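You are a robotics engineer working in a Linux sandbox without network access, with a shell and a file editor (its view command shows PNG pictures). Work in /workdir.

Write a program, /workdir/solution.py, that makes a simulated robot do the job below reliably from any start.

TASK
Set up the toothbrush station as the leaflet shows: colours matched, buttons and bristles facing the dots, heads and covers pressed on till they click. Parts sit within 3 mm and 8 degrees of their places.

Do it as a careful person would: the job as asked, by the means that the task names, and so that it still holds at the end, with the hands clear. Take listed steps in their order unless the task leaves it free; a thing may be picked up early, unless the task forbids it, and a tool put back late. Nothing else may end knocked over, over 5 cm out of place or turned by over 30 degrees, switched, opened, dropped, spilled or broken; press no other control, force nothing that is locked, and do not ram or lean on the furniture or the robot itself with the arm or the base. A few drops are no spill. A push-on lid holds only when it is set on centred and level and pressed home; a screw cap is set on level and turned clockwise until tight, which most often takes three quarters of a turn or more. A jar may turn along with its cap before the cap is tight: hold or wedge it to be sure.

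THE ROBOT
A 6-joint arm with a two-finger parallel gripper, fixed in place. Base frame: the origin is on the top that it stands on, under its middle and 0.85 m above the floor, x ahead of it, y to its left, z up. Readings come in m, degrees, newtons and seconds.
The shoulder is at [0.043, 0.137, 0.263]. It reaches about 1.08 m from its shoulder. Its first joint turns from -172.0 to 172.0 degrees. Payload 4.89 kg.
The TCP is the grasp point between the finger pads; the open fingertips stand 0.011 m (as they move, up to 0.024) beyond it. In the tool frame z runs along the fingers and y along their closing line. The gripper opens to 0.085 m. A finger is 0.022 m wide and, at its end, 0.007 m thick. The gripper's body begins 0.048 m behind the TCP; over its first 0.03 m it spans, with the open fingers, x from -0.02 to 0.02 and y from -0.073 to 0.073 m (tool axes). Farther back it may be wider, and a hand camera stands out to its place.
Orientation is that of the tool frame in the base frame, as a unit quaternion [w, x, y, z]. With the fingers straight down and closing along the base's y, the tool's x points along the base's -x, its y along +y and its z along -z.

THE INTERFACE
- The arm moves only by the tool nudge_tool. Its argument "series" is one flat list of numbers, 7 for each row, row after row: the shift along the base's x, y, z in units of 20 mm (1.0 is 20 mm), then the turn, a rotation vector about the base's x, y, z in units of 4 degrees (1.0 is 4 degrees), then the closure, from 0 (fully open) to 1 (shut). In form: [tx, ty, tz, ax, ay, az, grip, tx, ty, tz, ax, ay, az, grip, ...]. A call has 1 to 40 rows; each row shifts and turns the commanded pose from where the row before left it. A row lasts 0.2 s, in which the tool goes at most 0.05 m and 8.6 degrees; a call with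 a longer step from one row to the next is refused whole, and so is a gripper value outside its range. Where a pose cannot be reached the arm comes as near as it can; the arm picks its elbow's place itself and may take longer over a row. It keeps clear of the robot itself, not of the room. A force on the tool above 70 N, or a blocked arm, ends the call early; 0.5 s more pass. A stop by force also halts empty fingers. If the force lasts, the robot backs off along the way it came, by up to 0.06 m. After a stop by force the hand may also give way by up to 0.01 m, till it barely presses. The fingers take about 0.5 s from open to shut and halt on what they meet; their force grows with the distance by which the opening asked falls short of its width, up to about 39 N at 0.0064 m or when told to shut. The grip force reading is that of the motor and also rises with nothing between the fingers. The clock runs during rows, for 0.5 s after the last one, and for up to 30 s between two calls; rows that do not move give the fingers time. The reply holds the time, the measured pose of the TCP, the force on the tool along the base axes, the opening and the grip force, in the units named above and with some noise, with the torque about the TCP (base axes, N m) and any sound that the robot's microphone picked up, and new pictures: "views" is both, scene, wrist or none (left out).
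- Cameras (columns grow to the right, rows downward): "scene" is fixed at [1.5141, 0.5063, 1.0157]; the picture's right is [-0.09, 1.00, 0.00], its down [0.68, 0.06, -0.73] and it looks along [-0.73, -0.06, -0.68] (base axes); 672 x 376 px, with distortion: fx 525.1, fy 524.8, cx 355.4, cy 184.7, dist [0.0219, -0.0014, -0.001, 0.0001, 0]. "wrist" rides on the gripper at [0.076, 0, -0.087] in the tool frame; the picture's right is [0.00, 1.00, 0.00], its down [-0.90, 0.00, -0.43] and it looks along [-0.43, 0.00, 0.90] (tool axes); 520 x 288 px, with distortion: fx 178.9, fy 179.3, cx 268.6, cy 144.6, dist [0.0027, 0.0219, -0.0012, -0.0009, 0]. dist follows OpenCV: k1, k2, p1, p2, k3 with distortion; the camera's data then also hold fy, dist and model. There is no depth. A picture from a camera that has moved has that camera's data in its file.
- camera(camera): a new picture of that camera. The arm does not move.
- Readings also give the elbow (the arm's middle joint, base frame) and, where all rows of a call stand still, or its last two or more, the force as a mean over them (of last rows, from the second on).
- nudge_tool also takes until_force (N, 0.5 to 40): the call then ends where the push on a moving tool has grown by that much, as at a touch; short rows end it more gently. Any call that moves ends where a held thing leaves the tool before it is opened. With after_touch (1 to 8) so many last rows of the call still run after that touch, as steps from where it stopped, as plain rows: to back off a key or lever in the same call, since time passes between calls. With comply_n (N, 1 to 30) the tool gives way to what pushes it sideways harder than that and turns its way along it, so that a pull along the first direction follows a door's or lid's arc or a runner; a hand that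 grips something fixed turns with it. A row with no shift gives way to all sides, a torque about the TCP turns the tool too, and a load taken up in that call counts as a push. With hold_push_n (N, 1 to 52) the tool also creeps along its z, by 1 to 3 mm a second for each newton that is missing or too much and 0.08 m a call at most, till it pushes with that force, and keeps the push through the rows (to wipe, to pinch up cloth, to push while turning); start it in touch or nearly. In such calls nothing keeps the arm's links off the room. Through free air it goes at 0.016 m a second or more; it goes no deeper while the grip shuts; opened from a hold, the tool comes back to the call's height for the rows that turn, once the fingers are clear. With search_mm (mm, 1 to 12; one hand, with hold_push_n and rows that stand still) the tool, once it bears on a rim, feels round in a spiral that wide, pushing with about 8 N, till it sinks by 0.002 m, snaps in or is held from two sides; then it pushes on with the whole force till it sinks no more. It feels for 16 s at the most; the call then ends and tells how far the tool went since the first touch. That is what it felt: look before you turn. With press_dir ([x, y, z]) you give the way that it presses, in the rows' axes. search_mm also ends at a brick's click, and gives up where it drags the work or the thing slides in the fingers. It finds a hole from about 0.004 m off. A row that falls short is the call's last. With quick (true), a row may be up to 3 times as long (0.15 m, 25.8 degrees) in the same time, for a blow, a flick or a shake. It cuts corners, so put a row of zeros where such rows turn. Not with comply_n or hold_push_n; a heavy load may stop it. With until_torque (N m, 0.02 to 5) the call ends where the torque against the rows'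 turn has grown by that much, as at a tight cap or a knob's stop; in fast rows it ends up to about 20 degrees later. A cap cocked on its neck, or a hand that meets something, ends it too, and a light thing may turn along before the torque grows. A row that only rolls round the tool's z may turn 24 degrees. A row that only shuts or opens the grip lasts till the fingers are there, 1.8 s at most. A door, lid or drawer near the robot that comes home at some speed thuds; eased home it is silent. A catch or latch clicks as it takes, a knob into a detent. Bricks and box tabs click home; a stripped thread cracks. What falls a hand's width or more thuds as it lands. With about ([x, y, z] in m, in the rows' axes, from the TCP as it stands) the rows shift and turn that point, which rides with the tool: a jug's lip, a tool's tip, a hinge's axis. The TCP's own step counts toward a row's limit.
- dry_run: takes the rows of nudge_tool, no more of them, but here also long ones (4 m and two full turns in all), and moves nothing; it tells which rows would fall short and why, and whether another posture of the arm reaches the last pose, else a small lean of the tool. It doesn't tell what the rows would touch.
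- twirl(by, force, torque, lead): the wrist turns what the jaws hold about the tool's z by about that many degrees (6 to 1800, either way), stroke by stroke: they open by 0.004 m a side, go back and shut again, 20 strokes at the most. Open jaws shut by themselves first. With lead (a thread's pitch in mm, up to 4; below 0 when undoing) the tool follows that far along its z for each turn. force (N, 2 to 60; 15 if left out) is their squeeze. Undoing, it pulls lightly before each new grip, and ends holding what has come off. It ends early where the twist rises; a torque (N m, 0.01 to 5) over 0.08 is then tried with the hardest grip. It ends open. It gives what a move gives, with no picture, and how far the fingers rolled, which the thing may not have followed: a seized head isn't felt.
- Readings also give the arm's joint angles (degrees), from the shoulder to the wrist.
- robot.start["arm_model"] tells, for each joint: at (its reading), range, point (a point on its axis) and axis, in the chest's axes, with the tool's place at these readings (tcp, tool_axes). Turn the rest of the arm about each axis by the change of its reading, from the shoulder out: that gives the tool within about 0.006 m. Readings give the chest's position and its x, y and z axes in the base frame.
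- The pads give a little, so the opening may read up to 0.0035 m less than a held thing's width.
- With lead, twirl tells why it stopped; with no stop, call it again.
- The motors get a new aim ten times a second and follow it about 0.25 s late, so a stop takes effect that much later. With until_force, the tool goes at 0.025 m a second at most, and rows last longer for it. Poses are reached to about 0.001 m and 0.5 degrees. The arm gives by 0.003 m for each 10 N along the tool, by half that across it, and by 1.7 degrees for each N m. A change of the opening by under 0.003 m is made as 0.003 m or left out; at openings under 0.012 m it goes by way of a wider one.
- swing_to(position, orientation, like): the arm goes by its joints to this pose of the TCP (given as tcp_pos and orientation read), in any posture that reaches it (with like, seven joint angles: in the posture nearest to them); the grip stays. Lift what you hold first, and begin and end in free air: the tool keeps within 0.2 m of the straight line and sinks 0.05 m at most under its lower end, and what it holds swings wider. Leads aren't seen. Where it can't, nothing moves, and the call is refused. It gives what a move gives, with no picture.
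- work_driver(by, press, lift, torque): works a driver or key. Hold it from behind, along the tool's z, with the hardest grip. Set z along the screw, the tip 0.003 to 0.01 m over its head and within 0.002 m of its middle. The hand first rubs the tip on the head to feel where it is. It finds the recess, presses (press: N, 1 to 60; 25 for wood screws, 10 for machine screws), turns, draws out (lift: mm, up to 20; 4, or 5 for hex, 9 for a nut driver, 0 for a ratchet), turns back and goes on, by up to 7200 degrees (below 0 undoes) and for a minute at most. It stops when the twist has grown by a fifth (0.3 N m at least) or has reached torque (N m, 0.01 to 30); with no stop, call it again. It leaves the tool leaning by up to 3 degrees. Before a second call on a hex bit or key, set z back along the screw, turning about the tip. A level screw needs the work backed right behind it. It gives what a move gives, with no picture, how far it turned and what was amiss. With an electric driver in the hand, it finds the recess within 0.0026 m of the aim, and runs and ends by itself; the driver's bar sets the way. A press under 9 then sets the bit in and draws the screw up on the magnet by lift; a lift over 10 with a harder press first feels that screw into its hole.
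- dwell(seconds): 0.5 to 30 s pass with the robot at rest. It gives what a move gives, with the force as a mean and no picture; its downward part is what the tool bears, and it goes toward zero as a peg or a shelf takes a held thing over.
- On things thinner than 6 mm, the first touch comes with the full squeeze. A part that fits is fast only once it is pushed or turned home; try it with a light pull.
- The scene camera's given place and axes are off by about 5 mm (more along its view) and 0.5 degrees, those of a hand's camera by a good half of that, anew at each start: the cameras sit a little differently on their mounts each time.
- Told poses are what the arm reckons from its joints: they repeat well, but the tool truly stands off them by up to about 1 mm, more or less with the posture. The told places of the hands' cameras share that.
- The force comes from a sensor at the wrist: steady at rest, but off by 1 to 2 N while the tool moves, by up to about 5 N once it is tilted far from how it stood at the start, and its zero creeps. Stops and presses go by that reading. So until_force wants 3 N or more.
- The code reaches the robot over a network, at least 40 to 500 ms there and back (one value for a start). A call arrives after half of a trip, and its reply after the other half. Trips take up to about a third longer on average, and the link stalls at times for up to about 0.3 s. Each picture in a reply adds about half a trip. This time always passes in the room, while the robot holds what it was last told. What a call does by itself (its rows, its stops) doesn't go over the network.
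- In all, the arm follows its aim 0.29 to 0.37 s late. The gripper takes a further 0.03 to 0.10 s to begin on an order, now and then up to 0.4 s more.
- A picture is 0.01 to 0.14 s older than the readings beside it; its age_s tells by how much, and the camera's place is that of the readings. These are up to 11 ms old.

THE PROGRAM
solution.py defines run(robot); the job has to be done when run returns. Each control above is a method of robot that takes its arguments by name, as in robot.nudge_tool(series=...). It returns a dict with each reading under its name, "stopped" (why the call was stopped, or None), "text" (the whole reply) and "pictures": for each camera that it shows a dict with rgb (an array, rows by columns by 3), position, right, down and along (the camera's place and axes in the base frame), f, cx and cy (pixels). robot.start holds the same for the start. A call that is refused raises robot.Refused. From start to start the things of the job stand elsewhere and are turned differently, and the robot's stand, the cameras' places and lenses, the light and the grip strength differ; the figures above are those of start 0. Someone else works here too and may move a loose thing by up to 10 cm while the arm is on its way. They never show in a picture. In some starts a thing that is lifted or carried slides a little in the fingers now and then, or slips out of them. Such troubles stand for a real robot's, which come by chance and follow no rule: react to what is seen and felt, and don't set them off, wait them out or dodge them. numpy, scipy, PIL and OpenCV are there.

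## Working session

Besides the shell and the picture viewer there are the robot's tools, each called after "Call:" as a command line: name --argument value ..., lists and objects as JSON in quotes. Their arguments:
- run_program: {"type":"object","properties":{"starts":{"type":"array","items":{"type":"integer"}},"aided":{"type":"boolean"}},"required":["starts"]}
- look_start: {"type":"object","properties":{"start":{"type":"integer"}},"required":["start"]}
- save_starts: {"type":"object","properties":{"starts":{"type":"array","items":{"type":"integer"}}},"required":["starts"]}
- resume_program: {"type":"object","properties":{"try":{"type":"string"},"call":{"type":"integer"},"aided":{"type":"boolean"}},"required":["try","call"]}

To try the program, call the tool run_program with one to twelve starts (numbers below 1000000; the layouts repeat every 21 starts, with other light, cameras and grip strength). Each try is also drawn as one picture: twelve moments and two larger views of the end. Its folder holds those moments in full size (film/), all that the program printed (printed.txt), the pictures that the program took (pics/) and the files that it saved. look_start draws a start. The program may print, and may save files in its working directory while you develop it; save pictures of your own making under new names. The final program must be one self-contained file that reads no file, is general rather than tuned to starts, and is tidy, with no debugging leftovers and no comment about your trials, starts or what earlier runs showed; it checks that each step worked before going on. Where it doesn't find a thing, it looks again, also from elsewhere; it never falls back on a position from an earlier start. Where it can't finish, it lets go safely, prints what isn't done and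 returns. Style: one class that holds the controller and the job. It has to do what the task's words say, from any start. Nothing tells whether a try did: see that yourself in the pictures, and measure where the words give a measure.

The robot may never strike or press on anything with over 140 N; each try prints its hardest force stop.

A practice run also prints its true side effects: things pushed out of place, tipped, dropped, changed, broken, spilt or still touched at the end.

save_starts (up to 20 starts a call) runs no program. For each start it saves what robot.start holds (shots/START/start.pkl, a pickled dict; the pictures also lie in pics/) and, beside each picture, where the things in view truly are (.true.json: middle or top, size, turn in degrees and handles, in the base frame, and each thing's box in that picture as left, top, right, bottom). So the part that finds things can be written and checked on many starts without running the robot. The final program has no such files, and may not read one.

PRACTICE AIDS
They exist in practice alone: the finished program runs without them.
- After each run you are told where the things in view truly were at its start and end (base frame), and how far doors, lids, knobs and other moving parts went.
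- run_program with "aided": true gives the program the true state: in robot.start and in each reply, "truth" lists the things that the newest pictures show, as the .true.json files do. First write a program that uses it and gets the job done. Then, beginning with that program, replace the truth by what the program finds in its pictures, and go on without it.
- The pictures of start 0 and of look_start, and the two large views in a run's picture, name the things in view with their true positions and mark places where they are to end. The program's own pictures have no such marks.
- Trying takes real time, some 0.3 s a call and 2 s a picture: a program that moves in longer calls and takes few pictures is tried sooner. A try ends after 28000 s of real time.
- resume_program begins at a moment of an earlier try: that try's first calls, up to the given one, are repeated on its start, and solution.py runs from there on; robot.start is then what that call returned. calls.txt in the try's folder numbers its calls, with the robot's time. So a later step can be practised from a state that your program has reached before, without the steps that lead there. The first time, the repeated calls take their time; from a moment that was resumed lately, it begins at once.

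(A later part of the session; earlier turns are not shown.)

```bash
cd /workdir; cat src/00_head.py src/10_arm.py
```

```text
"""Sets up the toothbrush station as its leaflet shows."""
from itertools import chain, product
from types import SimpleNamespace

import cv2
import numpy as np
from scipy import ndimage
from scipy.spatial.transform import Rotation

UP = np.array([0.0, 0.0, 1.0])

# The robot's own foot, platform and post: middle, half sizes, is round.
STAND = [((0, 0, 0), (0.19, 0.19, 0.06), True), ((0.018, -0.045, 0), (0.143, 0.175, 0.105), False),
         ((-0.087, -0.165, 0.5), (0.045, 0.045, 0.5), True)]

# The most that the shoulder's and the elbow's angles may add up to before the forearm nears the platform.
FOLD = 203

# The dock and its deck plate, seen with the dots toward -y: wells and pins as (x, y, radius).
WELLS = {"blue handle": (-0.062, -0.0345, 0.014), "pink handle": (0.0, -0.0345, 0.014),
         "green handle": (0.062, -0.0345, 0.014), "cup": (-0.04, 0.0275, 0.026), "tube": (0.045, 0.0275, 0.015)}
PINS = [(-0.088, -0.004, 0.004), (0.088, -0.004, 0.004)]
COLOURS = ("blue", "pink", "green")
ROUND = ("cup", "ring", "cover")
COVERS = ("first cover", "second cover", "third cover")
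ORDER = ("plate", "cup", "tube", *(f"{colour} {kind}" for kind in ("handle", "ring", "head") for colour in COLOURS), *COVERS)

# The stretch of worktop that is searched, from the middle of the leaflet's foot: left, front, right, back.
BENCH = (-0.45, -0.28, 0.54, 0.17)

# Blocks (left, front, right, back, top) round the other things that stand behind that stretch.
CLUTTER = [(-0.55, 0.02, -0.21, 0.4, 0.16), (-0.55, 0.22, 0.8, 0.4, 0.22), (-0.8, 0.28, 0.8, 0.6, 1.2)]

# The leaflet's face from the middle of its foot, and the middle of the brown top view printed on it.
LEAFLET = np.eye(4)
LEAFLET[:3, :3] = Rotation.from_euler("x", 65, degrees=True).as_matrix()
LEAFLET_PANEL = (0.1045, 0.0425)

# Paints: hue (degrees) and least saturation in the plane of log R/G and log B/G, and the mix that shows their edges.
PAINTS = {"blue": (137, 0.8, (-0.6, -0.4, 1)), "pink": (29, 0.55, (0.8, -1, 0.2)), "green": (-147, 0.55, (-0.6, 1, -0.4)),
          "red": (-7, 0.7, (1, -0.5, -0.5)), "wood": (-68, 0.5, (0.7, 0.3, -1))}

# The room a thing takes: (from z, to z, half width, half depth or 0 if round, and x, y if off its middle).
# The rack is the tray of the handles, heads and rings; the other tray holds the rest.
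BULK = {
    "dock": [(0, 0.034, 0.1, 0.0625)] + [(0.034, 0.047, r, 0, x, y) for x, y, r in PINS],
    "leaflet": [(0, 0.002, 0.21, 0.001)],
    "rack": [(0, 0.006, 0.11, 0.1)] + [(0, 0.012, 0.002, 0.1, x, 0) for x in (-0.108, 0.108)]
            + [(0, 0.012, 0.11, 0.002, 0, y) for y in (-0.098, 0.098)]
            + [(0, top, r, 0, x, y) for x in (-0.07, 0, 0.07)
               for top, r, y in ((0.027, 0.018, 0.06), (0.019, 0.002, 0), (0.017, 0.0055, -0.06))],
    "tray": [(0, 0.006, 0.15, 0.105), (0, 0.022, 0.019, 0, 0.108, -0.05)]
            + [(0, 0.012, 0.002, 0.105, x, 0) for x in (-0.148, 0.148)]
            + [(0, 0.012, 0.15, 0.002, 0, y) for y in (-0.103, 0.103)]
            + [(0, 0.018, 0.012, 0.06, x, -0.035) for x in (-0.122, 0.038)],
    "plate": [(0, 0.006, 0.1, 0.0625)],
    "cup": [(0, 0.04, 0.0265, 0), (0.04, 0.085, 0.0285, 0)],
    "tube": [(0, 0.055, 0.015, 0), (0.055, 0.09, 0.018, 0.011), (0.09, 0.125, 0.0215, 0.006)],
    "handle": [(0, 0.112, 0.0132, 0), (0.112, 0.139, 0.005, 0)],
    "ring": [(0, 0.008, 0.01, 0)],
    "head": [(0, 0.064, 0.007, 0)],
    "cover": [(0, 0.047, 0.013, 0)],
}

# Heights at which the plate may lie: on the worktop, on a tray, on that tray's battens, on the dock.
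PLATE_RESTS = (0, 0.006, 0.018, 0.034)

# Where parts are held: (height, width there, turns about the part's axis, pitches from that axis).
# A head's band has ten flats; held across its corners it would roll in the fingers.
ANY_TURN = range(0, 360, 15)
HEAD_FLATS = range(0, 360, 36)
GRIPS = {
    "cup": [(0.066, 0.055, ANY_TURN, (0, 20, 35, 45, 55))],
    "tube": [(0.098, 0.014, (0, 180), (0, 15)), (0.066, (0.034, 0.024, 0.026), ANY_TURN, (35, 45, 55, 65))],
    "handle": [(0.097, 0.025, ANY_TURN, (0, 15, 45, 55))],
    "ring": [(0.011, 0.02, ANY_TURN, (0, 15)), (0.004, 0.02, ANY_TURN, (45,))],
    "head": [(0.015, 0.0136, HEAD_FLATS, (0, 15, 45, 55))],
    "cover": [(0.032, 0.026, ANY_TURN, (0, 15, 30, 45, 55, 65))],
}

# Other places (height, width) at which a lying part may be held, and how much wider the fingers open to get round a part.
SPARE_GRIPS = {"cup": [(0.018, 0.051), (0.043, 0.053)], "tube": [(0.014, 0.028), (0.04, 0.029)], "ring": [],
               "handle": [(height, 0.026) for height in (0.015, 0.037, 0.06, 0.082)],
               "head": [(0.007, 0.0136), (0.03, 0.01), (0.043, 0.007)], "cover": [(0.014, 0.026)]}
PLAYS = (0.014, 0.007)

# Seats: the part that carries it, its height there, how far above that it starts to engage and is surely caught,
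# and the most pitch of the hand.
SEATS = {"plate": ("dock", 0.034, 0.013, 0.005, 0), "cup": ("dock", 0.014, 0.026, 0.016, 60),
         "tube": ("dock", 0.014, 0.026, 0.016, 70), "handle": ("dock", 0.014, 0.026, 0.016, 60),
         "ring": ("handle", 0.112, 0.028, 0.005, 20), "head": ("handle", 0.12, 0.02, 0.016, 20),
         "cover": ("handle", 0.1445, 0.04, 0.022, 20)}

# The parts that click on, with the forces tried in turn.
PRESSED = {"head": (42, 52), "cover": (26, 42, 52)}

# How far a head that is only set on its shaft stands above its seat.
HEAD_TRAVEL = 0.014

# Sideways offsets tried in turn when a part comes down on the rim of its seat.
FEELERS = [r * np.array([np.cos(a), np.sin(a), 0]) for r, n in ((0.0013, 5), (0.0026, 9)) for a in np.arange(n) * 4 * np.pi / n]


class Setback(Exception):
    """A step did not work out."""


class Station:
    def __init__(self, robot):
        self.robot = robot
        self.poses, self.fixtures, self.sounds = {}, {}, []
        self.done, self.clicked, self.lost, self.decoys, self.faith, self.tried = [], set(), set(), [], {}, []
        self.held = self.grasp = self.in_hand = None
        self.calibrated, self.round = False, 0
        self.bench, self.mount, self.white, self.models = np.eye(4), np.eye(4), np.ones(3), {}
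        self.read_arm()
        self.note(robot.start)
        self.aim, self.closure = self.tool, 0.0
        self.eye = np.linalg.inv(self.tool) @ self.view_of(robot.start["pictures"]["wrist"]).told

    @staticmethod
    def kind(name):
        return name.split()[-1]

    # ------------------------------------------------------------------ geometry

    @staticmethod
    def unit(v):
        v = np.asarray(v, float)
        return v / np.maximum(np.linalg.norm(v, axis=-1, keepdims=True), 1e-12)

    @staticmethod
    def pose(position=(0, 0, 0), rotation=np.eye(3)):
        """A 4x4 pose from a position and a rotation matrix."""
        T = np.eye(4)
        T[:3, :3], T[:3, 3] = rotation, position
        return T

    @staticmethod
    def spin(axis, degrees):
        return Rotation.from_rotvec(np.asarray(axis, float) * np.radians(degrees)).as_matrix()

    @staticmethod
    def moved(T, shift):
        T = T.copy()
        T[..., :3, 3] += shift
        return T

    @staticmethod
    def apply(T, points):
        return np.asarray(points, float) @ T[:3, :3].T + T[:3, 3]

    @staticmethod
    def heading(T):
        return np.degrees(np.arctan2(T[1, 0], T[0, 0]))

    @staticmethod
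    def bearing(v):
        return np.degrees(np.arctan2(v[1], v[0]))

    @staticmethod
    def tilt(T):
        return np.degrees(np.arccos(np.clip(T[2, 2], -1, 1)))

    @staticmethod
    def wrap(degrees):
        return (degrees + 180) % 360 - 180

    def upright(self, position, heading=0.0):
        return self.pose(position, self.spin(UP, heading))

    def hand(self, azimuth, lean=0.0, flip=False):
        """Tool rotation: fingers leaning toward the azimuth, camera behind them unless flipped."""
        R = self.spin(UP, azimuth) @ self.spin([0, 1, 0], 180 - lean)
        return R @ self.spin(UP, 180) if flip else R

    @staticmethod
    def tip(gap):
        """How far the fingertips stand beyond the TCP at an opening."""
        return np.sqrt(0.0572 ** 2 - (gap / 2 - 0.0055) ** 2) - 0.0326

    # ---------------------------------------------------------------- kinematics

    def read_arm(self):
        model = self.robot.start["arm_model"]
        point, axis = np.array(model["point"]), np.array(model["axis"])
        across = lambda v: np.linalg.norm(v - axis[1] * (v @ axis[1]))
        self.hub = point[0] + np.round(self.robot.start["chest position"], 3)
        self.upper, self.fore = across(point[3] - point[1]), across(point[4] - point[3])
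        self.side = (point[5] - point[0]) @ axis[1]
        self.neck = abs((point[6] - point[5]) @ axis[5])
        self.shank = (np.array(model["tcp"]) - point[5]) @ axis[6]
        self.limits = np.delete(np.array(model["range"]), 2, axis=0) + [3, -3]
        self.limits[[1, 2, 4]] = (-26, 120), (12, 158.3), (22, 135)
        self.fixtures["stand"] = [(self.pose(middle), np.array(half), is_round) for middle, half, is_round in STAND]

    def solve(self, T):
        """Joint angles (elbow up) of a stack of tool poses; NaN where out of range or folded up too far."""
        z = T[..., :3, 2]
        wrist = T[..., :3, 3] - self.shank * z - self.hub
        with np.errstate(invalid="ignore"):
            pan = np.arctan2(wrist[..., 1], wrist[..., 0]) - np.arcsin(
                self.side / np.hypot(wrist[..., 0], wrist[..., 1]))
            out = np.stack([np.cos(pan), np.sin(pan), 0 * pan], -1)
            left = np.cross(UP, out)
            neck = self.unit(np.cross(z, left))
            end = wrist - self.neck * neck
            r, h = (end * out).sum(-1), end[..., 2]
            elbow = np.arccos((r * r + h * h - self.upper ** 2 - self.fore ** 2) / (2 * self.upper * self.fore))
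            lift = np.arctan2(r, h) - np.arctan2(self.fore * np.sin(elbow), self.upper + self.fore * np.cos(elbow))
            pitch = np.arctan2(-neck[..., 2], (neck * out).sum(-1))
            roll = np.arctan2((T[..., :3, 1] * neck).sum(-1), -(T[..., :3, 0] * neck).sum(-1))
            q = np.degrees(np.stack([pan, lift, elbow, lift + elbow - pitch,
                                     np.arccos((z * left).sum(-1)), roll], -1))
            q[~((q >= self.limits[:, 0]) & (q <= self.limits[:, 1])).all(-1) | (q[..., 1] + q[..., 2] > FOLD)] = np.nan
        return q

    def forward(self, q):
        """Tool poses of a stack of joint angles, and the balls that fill the arm's links."""
        pan, lift, elbow, bend, yaw, roll = np.radians(q).T[..., None]
        out = np.hstack([np.cos(pan), np.sin(pan), 0 * pan])
        left = np.cross(UP, out)
        ray = lambda angle: np.sin(angle) * out + np.cos(angle) * UP
        joint = self.hub + self.upper * ray(lift)
        end = joint + self.fore * ray(lift + elbow)
        neck = ray(lift + elbow - bend + np.pi / 2)
        z = np.cos(yaw) * left + np.sin(yaw) * np.cross(left, neck)
        x = -np.cos(roll) * neck - np.sin(roll) * np.cross(z, neck)
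        wrist = end + self.side * left + self.neck * neck
        T = np.tile(np.eye(4), (len(q), 1, 1))
        T[:, :3] = np.stack([x, np.cross(z, x), z, wrist + self.shank * z], -1)
        links = [(self.hub + self.side * left, joint + self.side * left, 0.06, 8),
                 (joint + self.side * left, joint, 0.065, 3), (joint, end, 0.047, 10),
                 (end - 0.025 * left, end + 0.05 * left, 0.058, 3), (end + 0.09 * left, end + self.side * left, 0.044, 2),
                 (end + self.side * left - 0.025 * neck, wrist, 0.044, 4)]
        balls = [np.linspace(a, b, n, axis=1) for a, b, _, n in links]
        return T, np.concatenate(balls, 1), np.concatenate([[r] * n for _, _, r, n in links])

    # ----------------------------------------------------------------- clearance

    def hand_balls(self, gap):
        """Balls (x, y, z, radius in the tool frame) that fill the gripper and its camera."""
        y, z = gap / 2, self.tip(gap)
        hinge = np.array([0, y + 0.024, z - 0.051, 0.012])
        crank = np.array([0, 0.056 + 0.07 * gap, -0.066 - 0.26 * gap, 0.012])
        finger = [[x, y + 0.0035, z - d, 0.0037] for x in (-0.0078, 0, 0.0078) for d in (0.0035, 0.012, 0.021, 0.03)]
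        finger += [[0, y + 0.0075, z - d, 0.0068] for d in (0.012, 0.022, 0.032)]
        finger += [[x, y + 0.011, z - 0.046, 0.0115] for x in (-0.007, 0.007)]
        finger += [[x, y / 2 + 0.011, z / 2 - 0.06, 0.0105] for x in (-0.01, 0.01)]
        finger += list(np.linspace(hinge, crank, 4)) + [[0, 0.012, -0.072, 0.024], [0, 0.03, -0.088, 0.02]]
        body = [[0, 0, -d, 0.042] for d in (0.115, 0.145, 0.175, 0.205, 0.235, 0.265)]
        body += [[0.083, 0, -0.102, 0.026], [0.05, 0, -0.115, 0.016], [-0.043, 0, -0.105, 0.028]]
        return np.vstack([finger, np.array(finger) * [1, -1, 1, 1], body])

    def solids(self, skip=()):
        """What the hand must miss: (pose, half sizes, is round) of the fixtures and of the known parts."""
        found = [solid for name, group in self.fixtures.items() if name not in skip for solid in group]
        for name, T in self.poses.items():
            if name not in skip and name != self.held and name not in self.lost:
                found += [(T @ self.pose([*(at or (0, 0)), (low + high) / 2]), np.array([x, y or x, (high - low) / 2]), not y)
                          for low, high, x, y, *at in BULK[self.kind(name)]]
        return found

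    def distance(self, points, skip=()):
        """Distance from points to the nearest solid or the worktop."""
        flat = points.reshape(-1, 3)
        x, y, z = flat.T.copy()
        best = z.copy()
        for T, half, is_round in self.solids(skip):
            reach = np.abs(T[:3, :3]) @ half + 0.11
            near = np.flatnonzero((np.abs(x - T[0, 3]) < reach[0]) & (np.abs(y - T[1, 3]) < reach[1]) & (z < T[2, 3] + reach[2]))
            if not len(near):
                continue
            d = np.abs(T[:3, :3].T @ (flat[near] - T[:3, 3]).T)
            d = np.array([np.hypot(d[0], d[1]), d[2]]) - half[1:, None] if is_round else d - half[:, None]
            outside = np.sqrt((np.maximum(d, 0) ** 2).sum(0))
            best[near] = np.minimum(best[near], outside + np.minimum(d.max(0), 0))
        return best.reshape(points.shape[:-1])

    def clearance(self, q, gap, skip=(), load=None):
        """Free space round each ball of the hand, a load and the arm, at each set of joint angles."""
        balls = self.hand_balls(gap) if load is None else np.vstack([self.hand_balls(gap), load])
        good = ~np.isnan(q).any(1)
        T, links, radii = self.forward(q[good])
        points = np.einsum("nij,kj->nki", T[:, :3, :3], balls[:, :3]) + T[:, None, :3, 3]
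        free = np.full((len(q), len(balls) + len(radii)), -1.0)
        free[good] = self.distance(np.concatenate([points, links], 1), skip) - np.r_[balls[:, 3], radii + 0.008]
        shoulder = np.linalg.norm(points - links[:, :1], axis=2) - balls[:, 3] - 0.08
        free[good, :len(balls)] = np.minimum(free[good, :len(balls)], shoulder)
        return free

    def load(self):
        """Balls that fill the held part, in the tool frame."""
        if self.held is None:
            return None
        balls = []
        for low, high, x, y in BULK[self.kind(self.held)]:
            r = max(min(x, y or x, (high - low) / 2), 0.006)
            span = lambda a, b: np.linspace(a + r, b - r, max(1, int(np.ceil((b - a) / (1.6 * r)))))
            places = [(i, j) for i in span(-x, x) for j in span(-y, y)] if y else [(0, 0)]
            balls += [[i, j, k, r if y else x] for i, j in places for k in span(low, high)]
        balls = np.array(balls)
        return np.c_[self.apply(self.in_hand, balls[:, :3]), balls[:, 3]]

    # -------------------------------------------------------------------- motion

    def note(self, reply):
        self.reading = reply
        w, x, y, z = reply["orientation"]
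        self.tool = self.pose(reply["tcp_pos"], Rotation.from_quat([x, y, z, w]).as_matrix())
        self.gap = reply["finger_gap"]
        self.sounds += [line for line in reply["text"].splitlines() if line.startswith("heard")]
        return reply

    def follow(self, path, **options):
        """Command a list of tool poses, one row each; returns why the arm stopped early, or None."""
        path = [T for a, b in zip([self.aim] + path, path) for T in self.segment(a, b, 0.045, 8.2)]
        for first in range(0, len(path), 40):
            rows = []
            for T in path[first:first + 40]:
                turn = Rotation.from_matrix(T[:3, :3] @ self.aim[:3, :3].T).as_rotvec(degrees=True)
                rows += [*((T[:3, 3] - self.aim[:3, 3]) / 0.02), *(turn / 4), self.closure]
                self.aim = T
            reply = self.note(self.robot.nudge_tool(series=[round(float(v), 5) for v in rows], **options))
            stopped = reply["stopped"] or ("out of reach" if "out of reach" in reply["text"] else None)
            if stopped or "hold_push_n" in options:
                self.aim = self.pose(self.tool[:3, 3], self.aim[:3, :3] if self.angle_to(self.aim) < 2 else self.tool[:3, :3])
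                return stopped
        return None

    def angle_to(self, T):
        return Rotation.from_matrix(T[:3, :3] @ self.tool[:3, :3].T).magnitude() * 180 / np.pi

    def segment(self, start, goal, step, degrees=6):
        """Poses along a straight line, at most a step apart."""
        turn = Rotation.from_matrix(goal[:3, :3] @ start[:3, :3].T).as_rotvec()
        shift = goal[:3, 3] - start[:3, 3]
        n = max(1, int(np.ceil(max(np.linalg.norm(shift) / step, np.degrees(np.linalg.norm(turn)) / degrees) - 1e-6)))
        return [self.pose(start[:3, 3] + shift * k / n, Rotation.from_rotvec(turn * k / n).as_matrix() @ start[:3, :3])
                for k in range(1, n + 1)]

    def glide(self, goal, step=0.015, rest=0, **options):
        """Go straight to a pose and rest there for some rows."""
        return self.follow(self.segment(self.aim, goal, step) + [goal] * rest, **options)

    def shift(self, by, step=0.015, rest=0, **options):
        return self.glide(self.moved(self.aim, by), step, rest, **options)

    def draw(self, by):
        """Move gently off a contact, and take up the aim anew where the hand comes to rest."""
        self.shift(by, 0.005, rest=2)
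        self.aim = self.tool

    def settle(self, goal, out=UP, **options):
        """Come to rest exactly on a nearby pose: the arm follows a short last step best. Gives why it stopped early."""
        for _ in range(2):
            stopped = self.follow(self.segment(self.aim, self.moved(goal, 0.005 * out), 0.01) + [goal] * 5, **options)
            self.aim = self.tool
            if stopped or np.linalg.norm(self.tool[:3, 3] - goal[:3, 3]) < 0.0005 and self.angle_to(goal) < 0.5:
                return stopped
        return None

    def set_gap(self, gap):
        self.closure = float(np.clip(1 - gap / 0.085, 0, 1))
        self.follow([self.aim] * 2)

    def joints(self):
        return np.delete(np.array(self.reading["joint angles"], float), 2)

    def sweep(self, a, b, step=0.03, degrees=7.5):
        """Joint angles from a to b, so close that the tool makes at most one step between them."""
        T = self.forward(np.linspace(a, b, 13))[0]
        turns = Rotation.from_matrix(T[1:, :3, :3] @ T[:-1, :3, :3].transpose(0, 2, 1)).magnitude()
        pace = max(np.linalg.norm(np.diff(T[:, :3, 3], axis=0), axis=1).max() / step,
                   np.degrees(turns.max()) / degrees, np.abs(b - a).max() / 12 / 9)
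        return np.linspace(a, b, int(np.ceil(12 * pace)) + 1)

    def route(self, goal):
        """Joint angles of the corners of a clear way to a tool pose, or None."""
        here, there, load = self.joints(), self.solve(goal[None])[0], self.load()
        if np.isnan(there).any():
            return None
        room = lambda q: self.clearance(q, self.gap, load=load)
        ends = room(np.array([here, there]))
        ends = np.maximum(np.minimum(ends, 0.007), ends.min(1, keepdims=True))

        def clear(a, b):
            q = self.sweep(a, b, 0.012, 4)
            tool = self.forward(q)[0][:, :3, 3]
            need = 0.018
            for T, start in zip((self.tool, goal), ends):
                need = np.minimum(need, start - 0.002 + 0.15 * np.linalg.norm(tool - T[:3, 3], axis=1, keepdims=True))
            return (room(q) >= need).all()

        def escapes(q, T):
            inward = self.unit((self.hub - T[:3, 3]) * [1, 1, 0])
            front = -self.bench[:3, 1]
            shifts = [UP * h + side for h in (0.03, 0.07, 0.12, 0.18, 0.25)
                      for side in (0, inward * h * 0.4, inward * h * 0.9, front * h * 0.5)]
            ways = self.solve(np.array([self.moved(T, s) for s in shifts + [-T[:3, 2] * d for d in (0.05, 0.12)]]))
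            return [q] + [w for w in ways if not np.isnan(w).any() and abs(w[5] - q[5]) < 60 and clear(q, w)]

        if clear(here, there):
            return [here, there]
        ways = [[here, a, b, there] for a, b in product(escapes(here, self.tool), escapes(there, goal))]
        corners = self.forward(np.concatenate(ways))[0][:, :3, 3].reshape(-1, 4, 3)
        shortest = np.argsort(np.linalg.norm(np.diff(corners, axis=1), axis=2).sum(1))[:150]
        return next((ways[k] for k in shortest if clear(*ways[k][1:3])), None) or self.detour(here, there, clear)

    def detour(self, here, there, clear):
        """A winding way between two sets of joint angles, found by growing a tree of clear steps from each."""
        chance, trees = np.random.default_rng(len(self.tried)), ([[here]], [[there]])
        low, high = np.clip([np.minimum(here, there) - 45, np.maximum(here, there) + 45], *self.limits.T)
        nearest = lambda tree, q: min(tree, key=lambda way: np.linalg.norm((way[-1] - q) * [4, 4, 3, 2, 2, 1]))
        for k in range(1200):
            tree, other, target = trees[k % 2], trees[1 - k % 2], chance.uniform(low, high)
            way = nearest(tree, target)
            step = way[-1] + (target - way[-1]) * chance.choice([0.05, 0.15, 0.4])
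            if step[1] + step[2] < FOLD and clear(way[-1], step):
                tree.append(way + [step])
                rest = nearest(other, step)
                if clear(step, rest[-1]):
                    left, way = (tree[-1] + rest[::-1])[::-1 if k % 2 else 1], [here]
                    while len(left) > 1:
                        left = left[next((i for i in range(len(left) - 1, 1, -1) if clear(left[0], left[i])), 1):]
                        way.append(left[0])
                    return way
        return None

    def travel(self, goal, rest=2):
        """Go to a tool pose by a clear way; False if there is none."""
        way = self.route(goal)
        if way is None:
            return False
        path = []
        for a, b in zip(way, way[1:]):
            if np.abs(b - a).max() > 0.01:
                leg = list(self.forward(self.sweep(a, b))[0][1:])
                path += leg + leg[-1:]
        stopped = self.follow(path[:-1] + [goal] * (1 + rest))
        if not stopped and np.linalg.norm(self.tool[:3, 3] - goal[:3, 3]) > 0.003:
            self.trace("ADRIFT", (self.tool - goal)[:3, 3] * 1000)
            self.aim = self.tool
            pushed = np.linalg.norm(self.reading["ft_force"]) > 12
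            stopped = "the hand met something" if pushed else self.glide(goal, rest=rest, until_force=8)
        if stopped:
            raise Setback("the arm was stopped on its way: " + stopped)
        return True

    def retreat(self, gaps, height=0.0):
        """Draw the hand up or back, if need be, to above a height where it has room at all these openings."""
        here = self.aim
        outs = self.unit([UP, -here[:3, 2], UP + self.unit((self.hub - here[:3, 3]) * [1, 1, 0]), UP - 0.6 * self.bench[:3, 1]])
        ways = np.array([here] + [self.moved(here, d * out) for d in (0.02, 0.04, 0.07, 0.11, 0.16, 0.22, 0.3) for out in outs])
        room = np.min([self.clearance(self.solve(ways), gap, load=self.load()).min(1) for gap in gaps], 0)
        return any(k == 0 or self.travel(ways[k]) for k in np.flatnonzero((room > 0.01) & (ways[:, 2, 3] > height)))

    def reshape(self, gap):
        """Set the empty hand's opening where the fingers have room for that."""
        if abs(gap - self.gap) > 0.002:
            if not self.retreat(np.linspace(self.gap, gap, 4)):
                raise Setback("the fingers have no room to move")
            self.set_gap(gap)
```

```bash
cd /workdir; cat src/40_hands.py
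```

```text
    # ------------------------------------------------------------ planning a hold

    def grasps(self, name, T):
        """Ways to hold a part that stands or lies so: the tool's pose in the part's frame, and what goes with it."""
        kind, found = self.kind(name), []
        plays = PLAYS if self.tilt(T) > 30 or self.round else PLAYS[:1]

        def add(point, width, R, depth, cost, style):
            found.extend(SimpleNamespace(
                pose=self.pose(point + R[:, 2] * (depth - self.tip(width)), R), width=width, opening=width + play, depth=depth,
                cost=cost + 550 * (0.0095 - depth) + 400 * (PLAYS[0] - play), pitch=180 - self.tilt(R),
                style=(point[2], depth, play, *style)) for play in plays if T[2, :3] @ R[:, 2] < -0.25)

        if kind == "plate":
            for (left, right), side in product((("cup", "tube"), ("blue handle", "pink handle")), (90, -90)):
                (a, y, ra), (b, _, rb) = WELLS[left], WELLS[right]
                add(np.array([(a + ra + b - rb) / 2, y, 0.006]), b - rb - a - ra, self.hand(side), 0.0055,
                    left != "cup", (left, side))
            return found
        lying, depths = 30 < self.tilt(T) < 150, (0.0095, 0.005, 0.001, -0.003)
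        spare = [(height, width, (), ()) for height, width in SPARE_GRIPS[kind] if lying]
        for height, width, turns, pitches in GRIPS[kind] + spare:
            extra = 0 if turns else 3
            if lying:
                turns = self.bearing(T[2, :3]) + np.add.outer([0, 180], [0, 15, -15, 30, -30]).ravel()
            if self.tilt(T) > 30:
                pitches = (28, 36, 45, 55, 65, 90, 115, 125, 135, 144, 152)
            for turn, pitch, flip in product(turns, pitches, (False, True)):
                R = self.hand(turn, pitch, flip)
                cost = extra + 8 * abs(T[2, :3] @ R[:, 1]) + (pitch / 30 if pitch <= 20 else 2 + abs(pitch - 45) / 30)
                if kind == "head" and not lying:
                    cost += 8 * np.sin(np.radians(2 * turn)) ** 2  # bristles held on the slant bear on a knuckle
                for depth in depths[:3 if pitch == 90 else 4] if pitch > 20 else depths[:1] * (pitch > 0 or not flip):
                    add(np.array([0, 0, height]), round(np.linalg.norm(R[:, 1] * width), 3), R, depth, cost, (pitch, flip))
        if lying and kind == "cover":
            for side, lean, flip, depth in product((90, -90), (0, 20, 35, 45, 55, 62), (False, True), depths):
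                R = T[:3, :3].T @ self.hand(self.bearing(T[:3, 2]) + side, lean, flip)
                add(np.array([0, 0, 0.0235]), 0.047, R, depth, 6, (side, lean, flip))
        return found

    def rate(self, name, tools, grasps, skip=()):
        """What it costs to hold a part at tool poses, the open hand passing upward or back along the fingers."""
        steps, skip = (0.025, 0.06), (*skip, *(("plate", "dock") if name == "plate" else ()))
        q = self.solve(np.array([tools] + [self.moved(tools, d * UP) for d in steps]
                                + [tools @ self.pose([0, 0, -d]) for d in steps]))
        gaps = [(grasp.width, grasp.opening) for grasp in grasps]
        cost = np.full((2, len(grasps)), np.inf)
        for width, opening in set(gaps):
            these = (np.array(gaps) == (width, opening)).all(1) & (np.ptp(q[:3, :, 5], axis=0) < 60)
            if these.any():
                room = self.clearance(q[:, these].reshape(-1, 6), opening, skip).reshape(5, these.sum(), -1)
                shut = self.clearance(q[:2, these].reshape(-1, 6), width - 0.002, (name, *skip)).reshape(2, these.sum(), -1)
                room = np.minimum([room[:3].min(0), room[[0, 3, 4]].min(0)], shut.min(0))
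                least = room.min(2)
                tight = np.sqrt(np.exp(-np.maximum(room, 0) / 0.005).sum(2)) + 2500 * np.clip(0.001 - least, 0, None)
                elbow, roll = q[0, these, 2], np.abs(q[0, these, 5])
                strain = np.maximum(35 - elbow, 0) / 20 + roll / 200 + np.maximum(roll - 160, 0) / 6
                cost[:, these] = np.where(least > -0.0025, 2 * tight + strain, np.inf)
        throat = np.array([(x, 0, z, 1) for x in (-0.008, 0.008) for z in np.arange(0.015, -0.05, -0.01)])
        between = (tools @ throat.T)[:, :3].transpose(0, 2, 1)
        room = self.distance(between, (name, "dock", "rack", "tray", *self.done))
        cost[:, (room < np.minimum(between[..., 2], 0.004)).any(1)] = np.inf
        for tool in self.tried:
            cost += 3 * np.clip(1 - np.linalg.norm((tools - tool)[:, :3] * [1, 1, 1, 25], axis=(1, 2)), 0, 1)
        return cost

    def way_out(self, name, tool):
        """The direction in which the open hand best leaves a part, and comes to it."""
        upward, backward = self.rate(name, tool[None], [self.grasp])[:, 0]
        return UP if upward < backward else -tool[:3, 2]

    def plan(self, name, T, ends, free_turn=True):
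        """Grasps with the part's end pose, best first. ends(grasp) lists the poses in which a grasp may leave it."""
        grasps = [grasp for grasp in self.grasps(name, T) if len(ends(grasp))]
        if not grasps:
            return []
        costs = self.rate(name, T @ np.array([g.pose for g in grasps]), grasps).min(0) + [g.cost for g in grasps]
        options, styles = [], set()
        for k in np.argsort(costs)[:np.isfinite(costs).sum()]:
            if not (free_turn and grasps[k].style in styles):
                styles.add(grasps[k].style)
                options += [(costs[k] + np.linalg.norm((end - T)[:3, :3]) / 5, grasps[k], end) for end in ends(grasps[k])]
        if not options:
            return []
        costs, grasps, ends = zip(*options)
        tools = np.array([end @ g.pose for g, end in zip(grasps, ends)])
        costs = costs + self.rate(name, tools, grasps, (name,)).min(0)
        return [(grasps[k], ends[k]) for k in np.argsort(costs)[:np.isfinite(costs).sum()]]

    def turned(self, T):
        """A pose with every turn about its own axis."""
        return T @ np.array([self.upright([0, 0, 0], turn) for turn in ANY_TURN])

    def plan_fitting(self, name, any_turn):
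        kind, seat = self.kind(name), self.seat(name)
        seats = self.turned(seat) if any_turn else [seat]
        return self.plan(name, self.poses[name], lambda grasp: seats if grasp.pitch < SEATS[kind][4] + 1 else [], any_turn)

    def plan_standing(self, name, T, spot):
        """Stand a part that is posed so on a spot."""
        stands, before = self.turned(self.pose(spot)), self.poses[name]
        self.poses[name] = T
        options = self.plan(name, T, lambda grasp: stands if grasp.pitch < 70 else [])
        self.poses[name] = before
        return options

    def plan_laying(self, name, spot):
        """Lay a part down with its top toward the arm, from where it is easily stood up."""
        T, kind = self.poses[name], self.kind(name)

        def ends(grasp):
            closing = T[:3, :3] @ grasp.pose[:3, 1]
            R = T[:3, :3] if self.tilt(T) < 150 else self.spin(closing, 90) @ T[:3, :3]
            if (R @ grasp.pose[:3, 2])[2] > 0:
                R = self.spin(closing, 180) @ R
            turns = self.bearing(-spot) - self.bearing(R[:, 2]) + np.arange(-30, 106, 15)
            return [self.pose(spot + BULK[kind][-1][2] * UP, self.spin(UP, turn) @ R)
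                    @ self.pose([0, 0, -BULK[kind][-1][1] / 2]) for turn in turns]

        return self.plan(name, T, ends)

    def free_spots(self, name):
        """Places on the worktop or a tray, in easy reach, with most room round them."""
        u, v = np.meshgrid(np.arange(-0.26, 0.3, 0.01), np.arange(-0.19, -0.035, 0.01))
        spots = self.apply(self.bench, np.c_[u.ravel(), v.ravel(), 0 * u.ravel()])
        spots[:, 2] = self.floor(spots)
        height = np.array([0.03, 0.06, 0.1])
        room = (self.distance(spots + height[:, None, None] * UP, (name,)) / np.sqrt(height[:, None] / 0.1)).min(0)
        around = np.concatenate([r * self.turned(np.eye(4))[::2, :3, 0] for r in (0.008, 0.015, 0.022, 0.029)])
        flat = (self.distance(spots + 0.004 * UP + around[:, None], (name,)) > 0.003).all(0)
        room = np.where(flat & (spots[:, 2] < 0.01), room - 0.05 * np.abs(np.hypot(*spots[:, :2].T) - 0.8), -1)
        chosen = []
        while len(chosen) < 4 and room.max() > 0:
            chosen.append(spots[room.argmax()])
            room[np.linalg.norm(spots - chosen[-1], axis=1) < 0.05] = -1
        return chosen

    def floor(self, points):
        """Height of the worktop, a tray or the station's deck under points."""
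        height = np.zeros(np.shape(points)[:-1])
        for name in ("rack", "tray", "dock", "plate"):
            if name in self.poses and (name != "plate" or name in self.done):
                T, (_, top, *half) = self.poses[name], BULK[name][0]
                height[(np.abs(self.apply(np.linalg.inv(T), points)[..., :2]) < half).all(-1)] = T[2, 3] + top
        return height

    def carrier(self, name):
        kind = SEATS[self.kind(name)][0]
        if kind == "dock":
            return kind
        return (COLOURS[COVERS.index(name)] if name in COVERS else name.split()[0]) + " " + kind

    def seat(self, name):
        """The pose in which a part belongs. A head's turn is midway between its handle's and the dock's."""
        x, y, _ = WELLS.get(name, (0, 0, 0))
        T, dock = self.poses[self.carrier(name)], self.poses["dock"]
        return T @ self.upright([x, y, SEATS[self.kind(name)][1]], self.wrap(self.heading(dock) - self.heading(T)) / 2)

    # ------------------------------------------------------------ taking and setting down

    def approach(self, name, grasp):
        """Bring the open hand near a part, ready for a grasp."""
        self.grasp, goal = grasp, self.poses[name] @ grasp.pose
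        grasp.out = self.way_out(name, goal)
        self.tried.append(goal)
        self.reshape(grasp.opening)
        if not self.travel(self.moved(goal, 0.06 * grasp.out), rest=4):
            raise Setback("no clear way to the " + name)

    def seize(self, name, T):
        """Go the last stretch to a part and shut the fingers on it."""
        grasp, goal = self.grasp, T @ self.grasp.pose
        self.settle(self.moved(goal, 0.035 * grasp.out), grasp.out)
        if self.glide(goal, 0.005, rest=2, until_force=6) and self.differs(self.tool, goal, (grasp.depth + 0.003) / 2, 2):
            raise Setback("the hand met something on its way to the " + name)
        self.grip(name)
        if not -(0.02 if name == "tube" else 0.007) < self.gap - grasp.width < 0.007 or self.gap < 0.003:
            raise Setback("the " + name + " is not in the hand")

    def take(self, name, grasp, views):
        """Pick a part up, after a last look at it from just above."""
        planned = self.poses[name]
        self.approach(name, grasp)
        last = [self.snap()]
        seen = not self.gone(name, last) and self.examine(name, views + last)
        T = self.carried(planned, self.poses[name], name)
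        if not seen or self.differs(planned, T, 0.005, 10):
            raise Setback("the " + name + " is no longer where it was")
        self.seize(name, T)
        self.held, self.in_hand = name, np.linalg.inv(self.tool) @ T
        self.in_hand[1, 3] = np.linalg.inv(grasp.pose)[1, 3]
        grasp.gap, grasp.source = self.gap, T
        self.sounds.clear()
        if self.shift(0.03 * UP, 0.005) or self.shift(0.025 * UP, 0.01, rest=4):
            raise Setback("the " + name + " did not come up")
        self.check_load()

    def grip(self, name):
        """Shut the fingers; on the soft tube only until they hold it."""
        if name != "tube":
            return self.set_gap(0)
        for gap in np.arange(self.gap - 0.0064, 0, -0.0032):
            self.set_gap(gap)
            if self.reading["finger_force"] > 11.5:
                break

    def holding(self):
        return self.gap > self.grasp.gap - 0.005 and self.reading["finger_force"] > 5

    def check_load(self):
        """See that the part is still in the hand and how it sits there now. Gives the picture."""
        name, view = self.held, self.snap()
        if not self.holding():
            raise Setback("the " + name + " slipped out")
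        leeway = (0.004, 0.004, 0.0003, 1, 2, 5) if name == "plate" else (0.001, 0.0003, 0.0005, 0.5, 1.5, 10 if name == "tube" else 2)
        fit = self.refine(name, self.tool @ self.in_hand, [view], leeway, self.tool[:3, :3], 0.008 if name == "plate" else 0.004)
        self.trace("load", name, fit, view)
        if name in ("plate", "tube") and fit.share > 0.35:
            self.in_hand = np.linalg.inv(self.tool) @ fit.pose
        return view

    def carried(self, before, after, name):
        """A newly measured pose, turned about its own axis like the earlier one if the part is round."""
        if self.kind(name) not in ROUND:
            return after
        return after @ self.pose(rotation=self.spin(UP, self.heading(np.linalg.inv(after) @ before)))

    def tool_for(self, T):
        """The tool pose that brings the held part to a pose."""
        return T @ np.linalg.inv(self.in_hand)

    def rise_over(self, T):
        """How far the held part stands above a pose."""
        return (self.tool @ self.in_hand)[2, 3] - T[2, 3]

    def hover(self, T, height):
        """Carry the held part to a height above a pose and check it there. Gives the picture."""
        if not self.travel(self.moved(self.tool_for(T), height * UP), rest=4):
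            raise Setback("no clear way for the " + self.held)
        return self.check_load()

    def lower(self, T, height):
        """Lower the held part from a height onto a pose until it touches; gives how far above the pose that was."""
        early = self.settle(self.moved(self.tool_for(T), height * UP), until_force=6)
        return self.rise_over(T) if early else self.touch(T)

    def touch(self, T):
        touched = self.glide(self.moved(self.tool_for(T), -0.012 * UP), 0.004, until_force=4)
        if not self.holding():
            raise Setback("the " + self.held + " slipped out")
        return self.rise_over(T) if touched else -np.inf

    def feel_in(self, T, lead, caught):
        """Lower the held part into a seat, trying beside it while it lands on the rim; True once it is caught."""
        rise = self.lower(T, lead + 0.004)
        for offset in FEELERS:
            self.trace("touch", self.held, rise)
            if rise < caught:
                break
            self.shift(0.0035 * UP)
            self.glide(self.moved(self.tool_for(T), offset + (rise + 0.0035) * UP), rest=2)
            rise = self.touch(self.moved(T, offset))
        return -np.inf < rise < caught

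    def press(self, name):
        """Press the held part straight down until it clicks, then ease off; True if it did click."""
        for force in PRESSED[self.kind(name)]:
            self.follow([self.aim] * 10, hold_push_n=force, press_dir=[0, 0, -1])
            self.trace("push", name, force)
            if any("snap" in sound or "click" in sound for sound in self.sounds):
                self.clicked.add(name)
                break
        self.follow([self.aim] * 10, hold_push_n=2, press_dir=[0, 0, -1])
        self.trace("push", name, 2)
        return name in self.clicked

    def insert(self, name, turn):
        """Bring the held part onto its seat, turned so on it, press it on if it is one that clicks, and let go."""
        kind = self.kind(name)
        carrier, _, lead, caught, _ = SEATS[kind]
        for attempt in range(3):
            if attempt or name == "plate":
                self.recheck(name)
            view = self.hover(self.seat(name) @ turn, lead + 0.02)
            if name != "plate" and self.gone("plate", [view]):
                continue
            if name != "plate" and carrier == "dock":
                self.examine("plate", [view])
            end = self.seat(name) @ turn
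            if self.feel_in(end, lead, caught) and (kind not in PRESSED or self.press(name)):
                return self.release(end)
            self.draw((lead + 0.02 - self.rise_over(end)) * UP)
        self.tried.append(self.tool_for(self.seat(name) @ turn))
        self.faith[name] = -0.1
        raise Setback("the " + name + " does not go into its place")

    def twist(self, name, degrees):
        """Turn the tube, or a finished brush by its cover, in its well."""
        if name in COVERS:
            self.poses[name] = self.seat(name)
        T = self.poses[name]
        end = T @ self.upright([0, 0, 0], degrees)
        for grasp, _ in self.plan(name, T, lambda grasp: [end] if grasp.pitch <= SEATS[self.kind(name)][4] else [], False):
            if np.ptp(self.solve(np.array([T, end]) @ grasp.pose)[:, 5]) < 60:
                self.approach(name, grasp)
                self.seize(name, T)
                self.follow(self.segment(self.aim, end @ grasp.pose, 0.005, 2) + [end @ grasp.pose] * 2)
                return self.let_go(name)
        raise Setback("the hand can't get at the " + name)

    def set_down(self, T):
        self.hover(T, 0.04)
        self.lower(T, 0.015)
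        self.release(T)

    def park(self):
        """Set the held part down at a free spot, or else where it came from."""
        name, ends = self.held, [self.grasp.source]
        if name != "plate" and self.grasp.pitch < 70:
            ends = [end for spot in self.free_spots(name) for end in self.turned(self.pose(spot))] + ends
        costs = self.rate(name, self.tool_for(np.array(ends)), [self.grasp] * len(ends)).min(0)
        costs[-1] = min(costs[-1] + 10, 1e6)
        self.set_down(ends[np.argmin(costs)])

    def release(self, T):
        """Let go of the held part over a pose."""
        name, self.held = self.held, None
        here = self.tool @ self.in_hand
        self.poses[name] = self.moved(T, (here[:3, 3] - T[:3, 3]) * [1, 1, 0])
        self.let_go(name)

    def let_go(self, name):
        """Open the fingers a little and draw them back."""
        self.set_gap(self.grasp.opening)
        out = self.way_out(name, self.tool)
        self.draw(0.02 * out)
        self.shift(0.04 * out, 0.012)

    def trace(self, *what):
        pass
```

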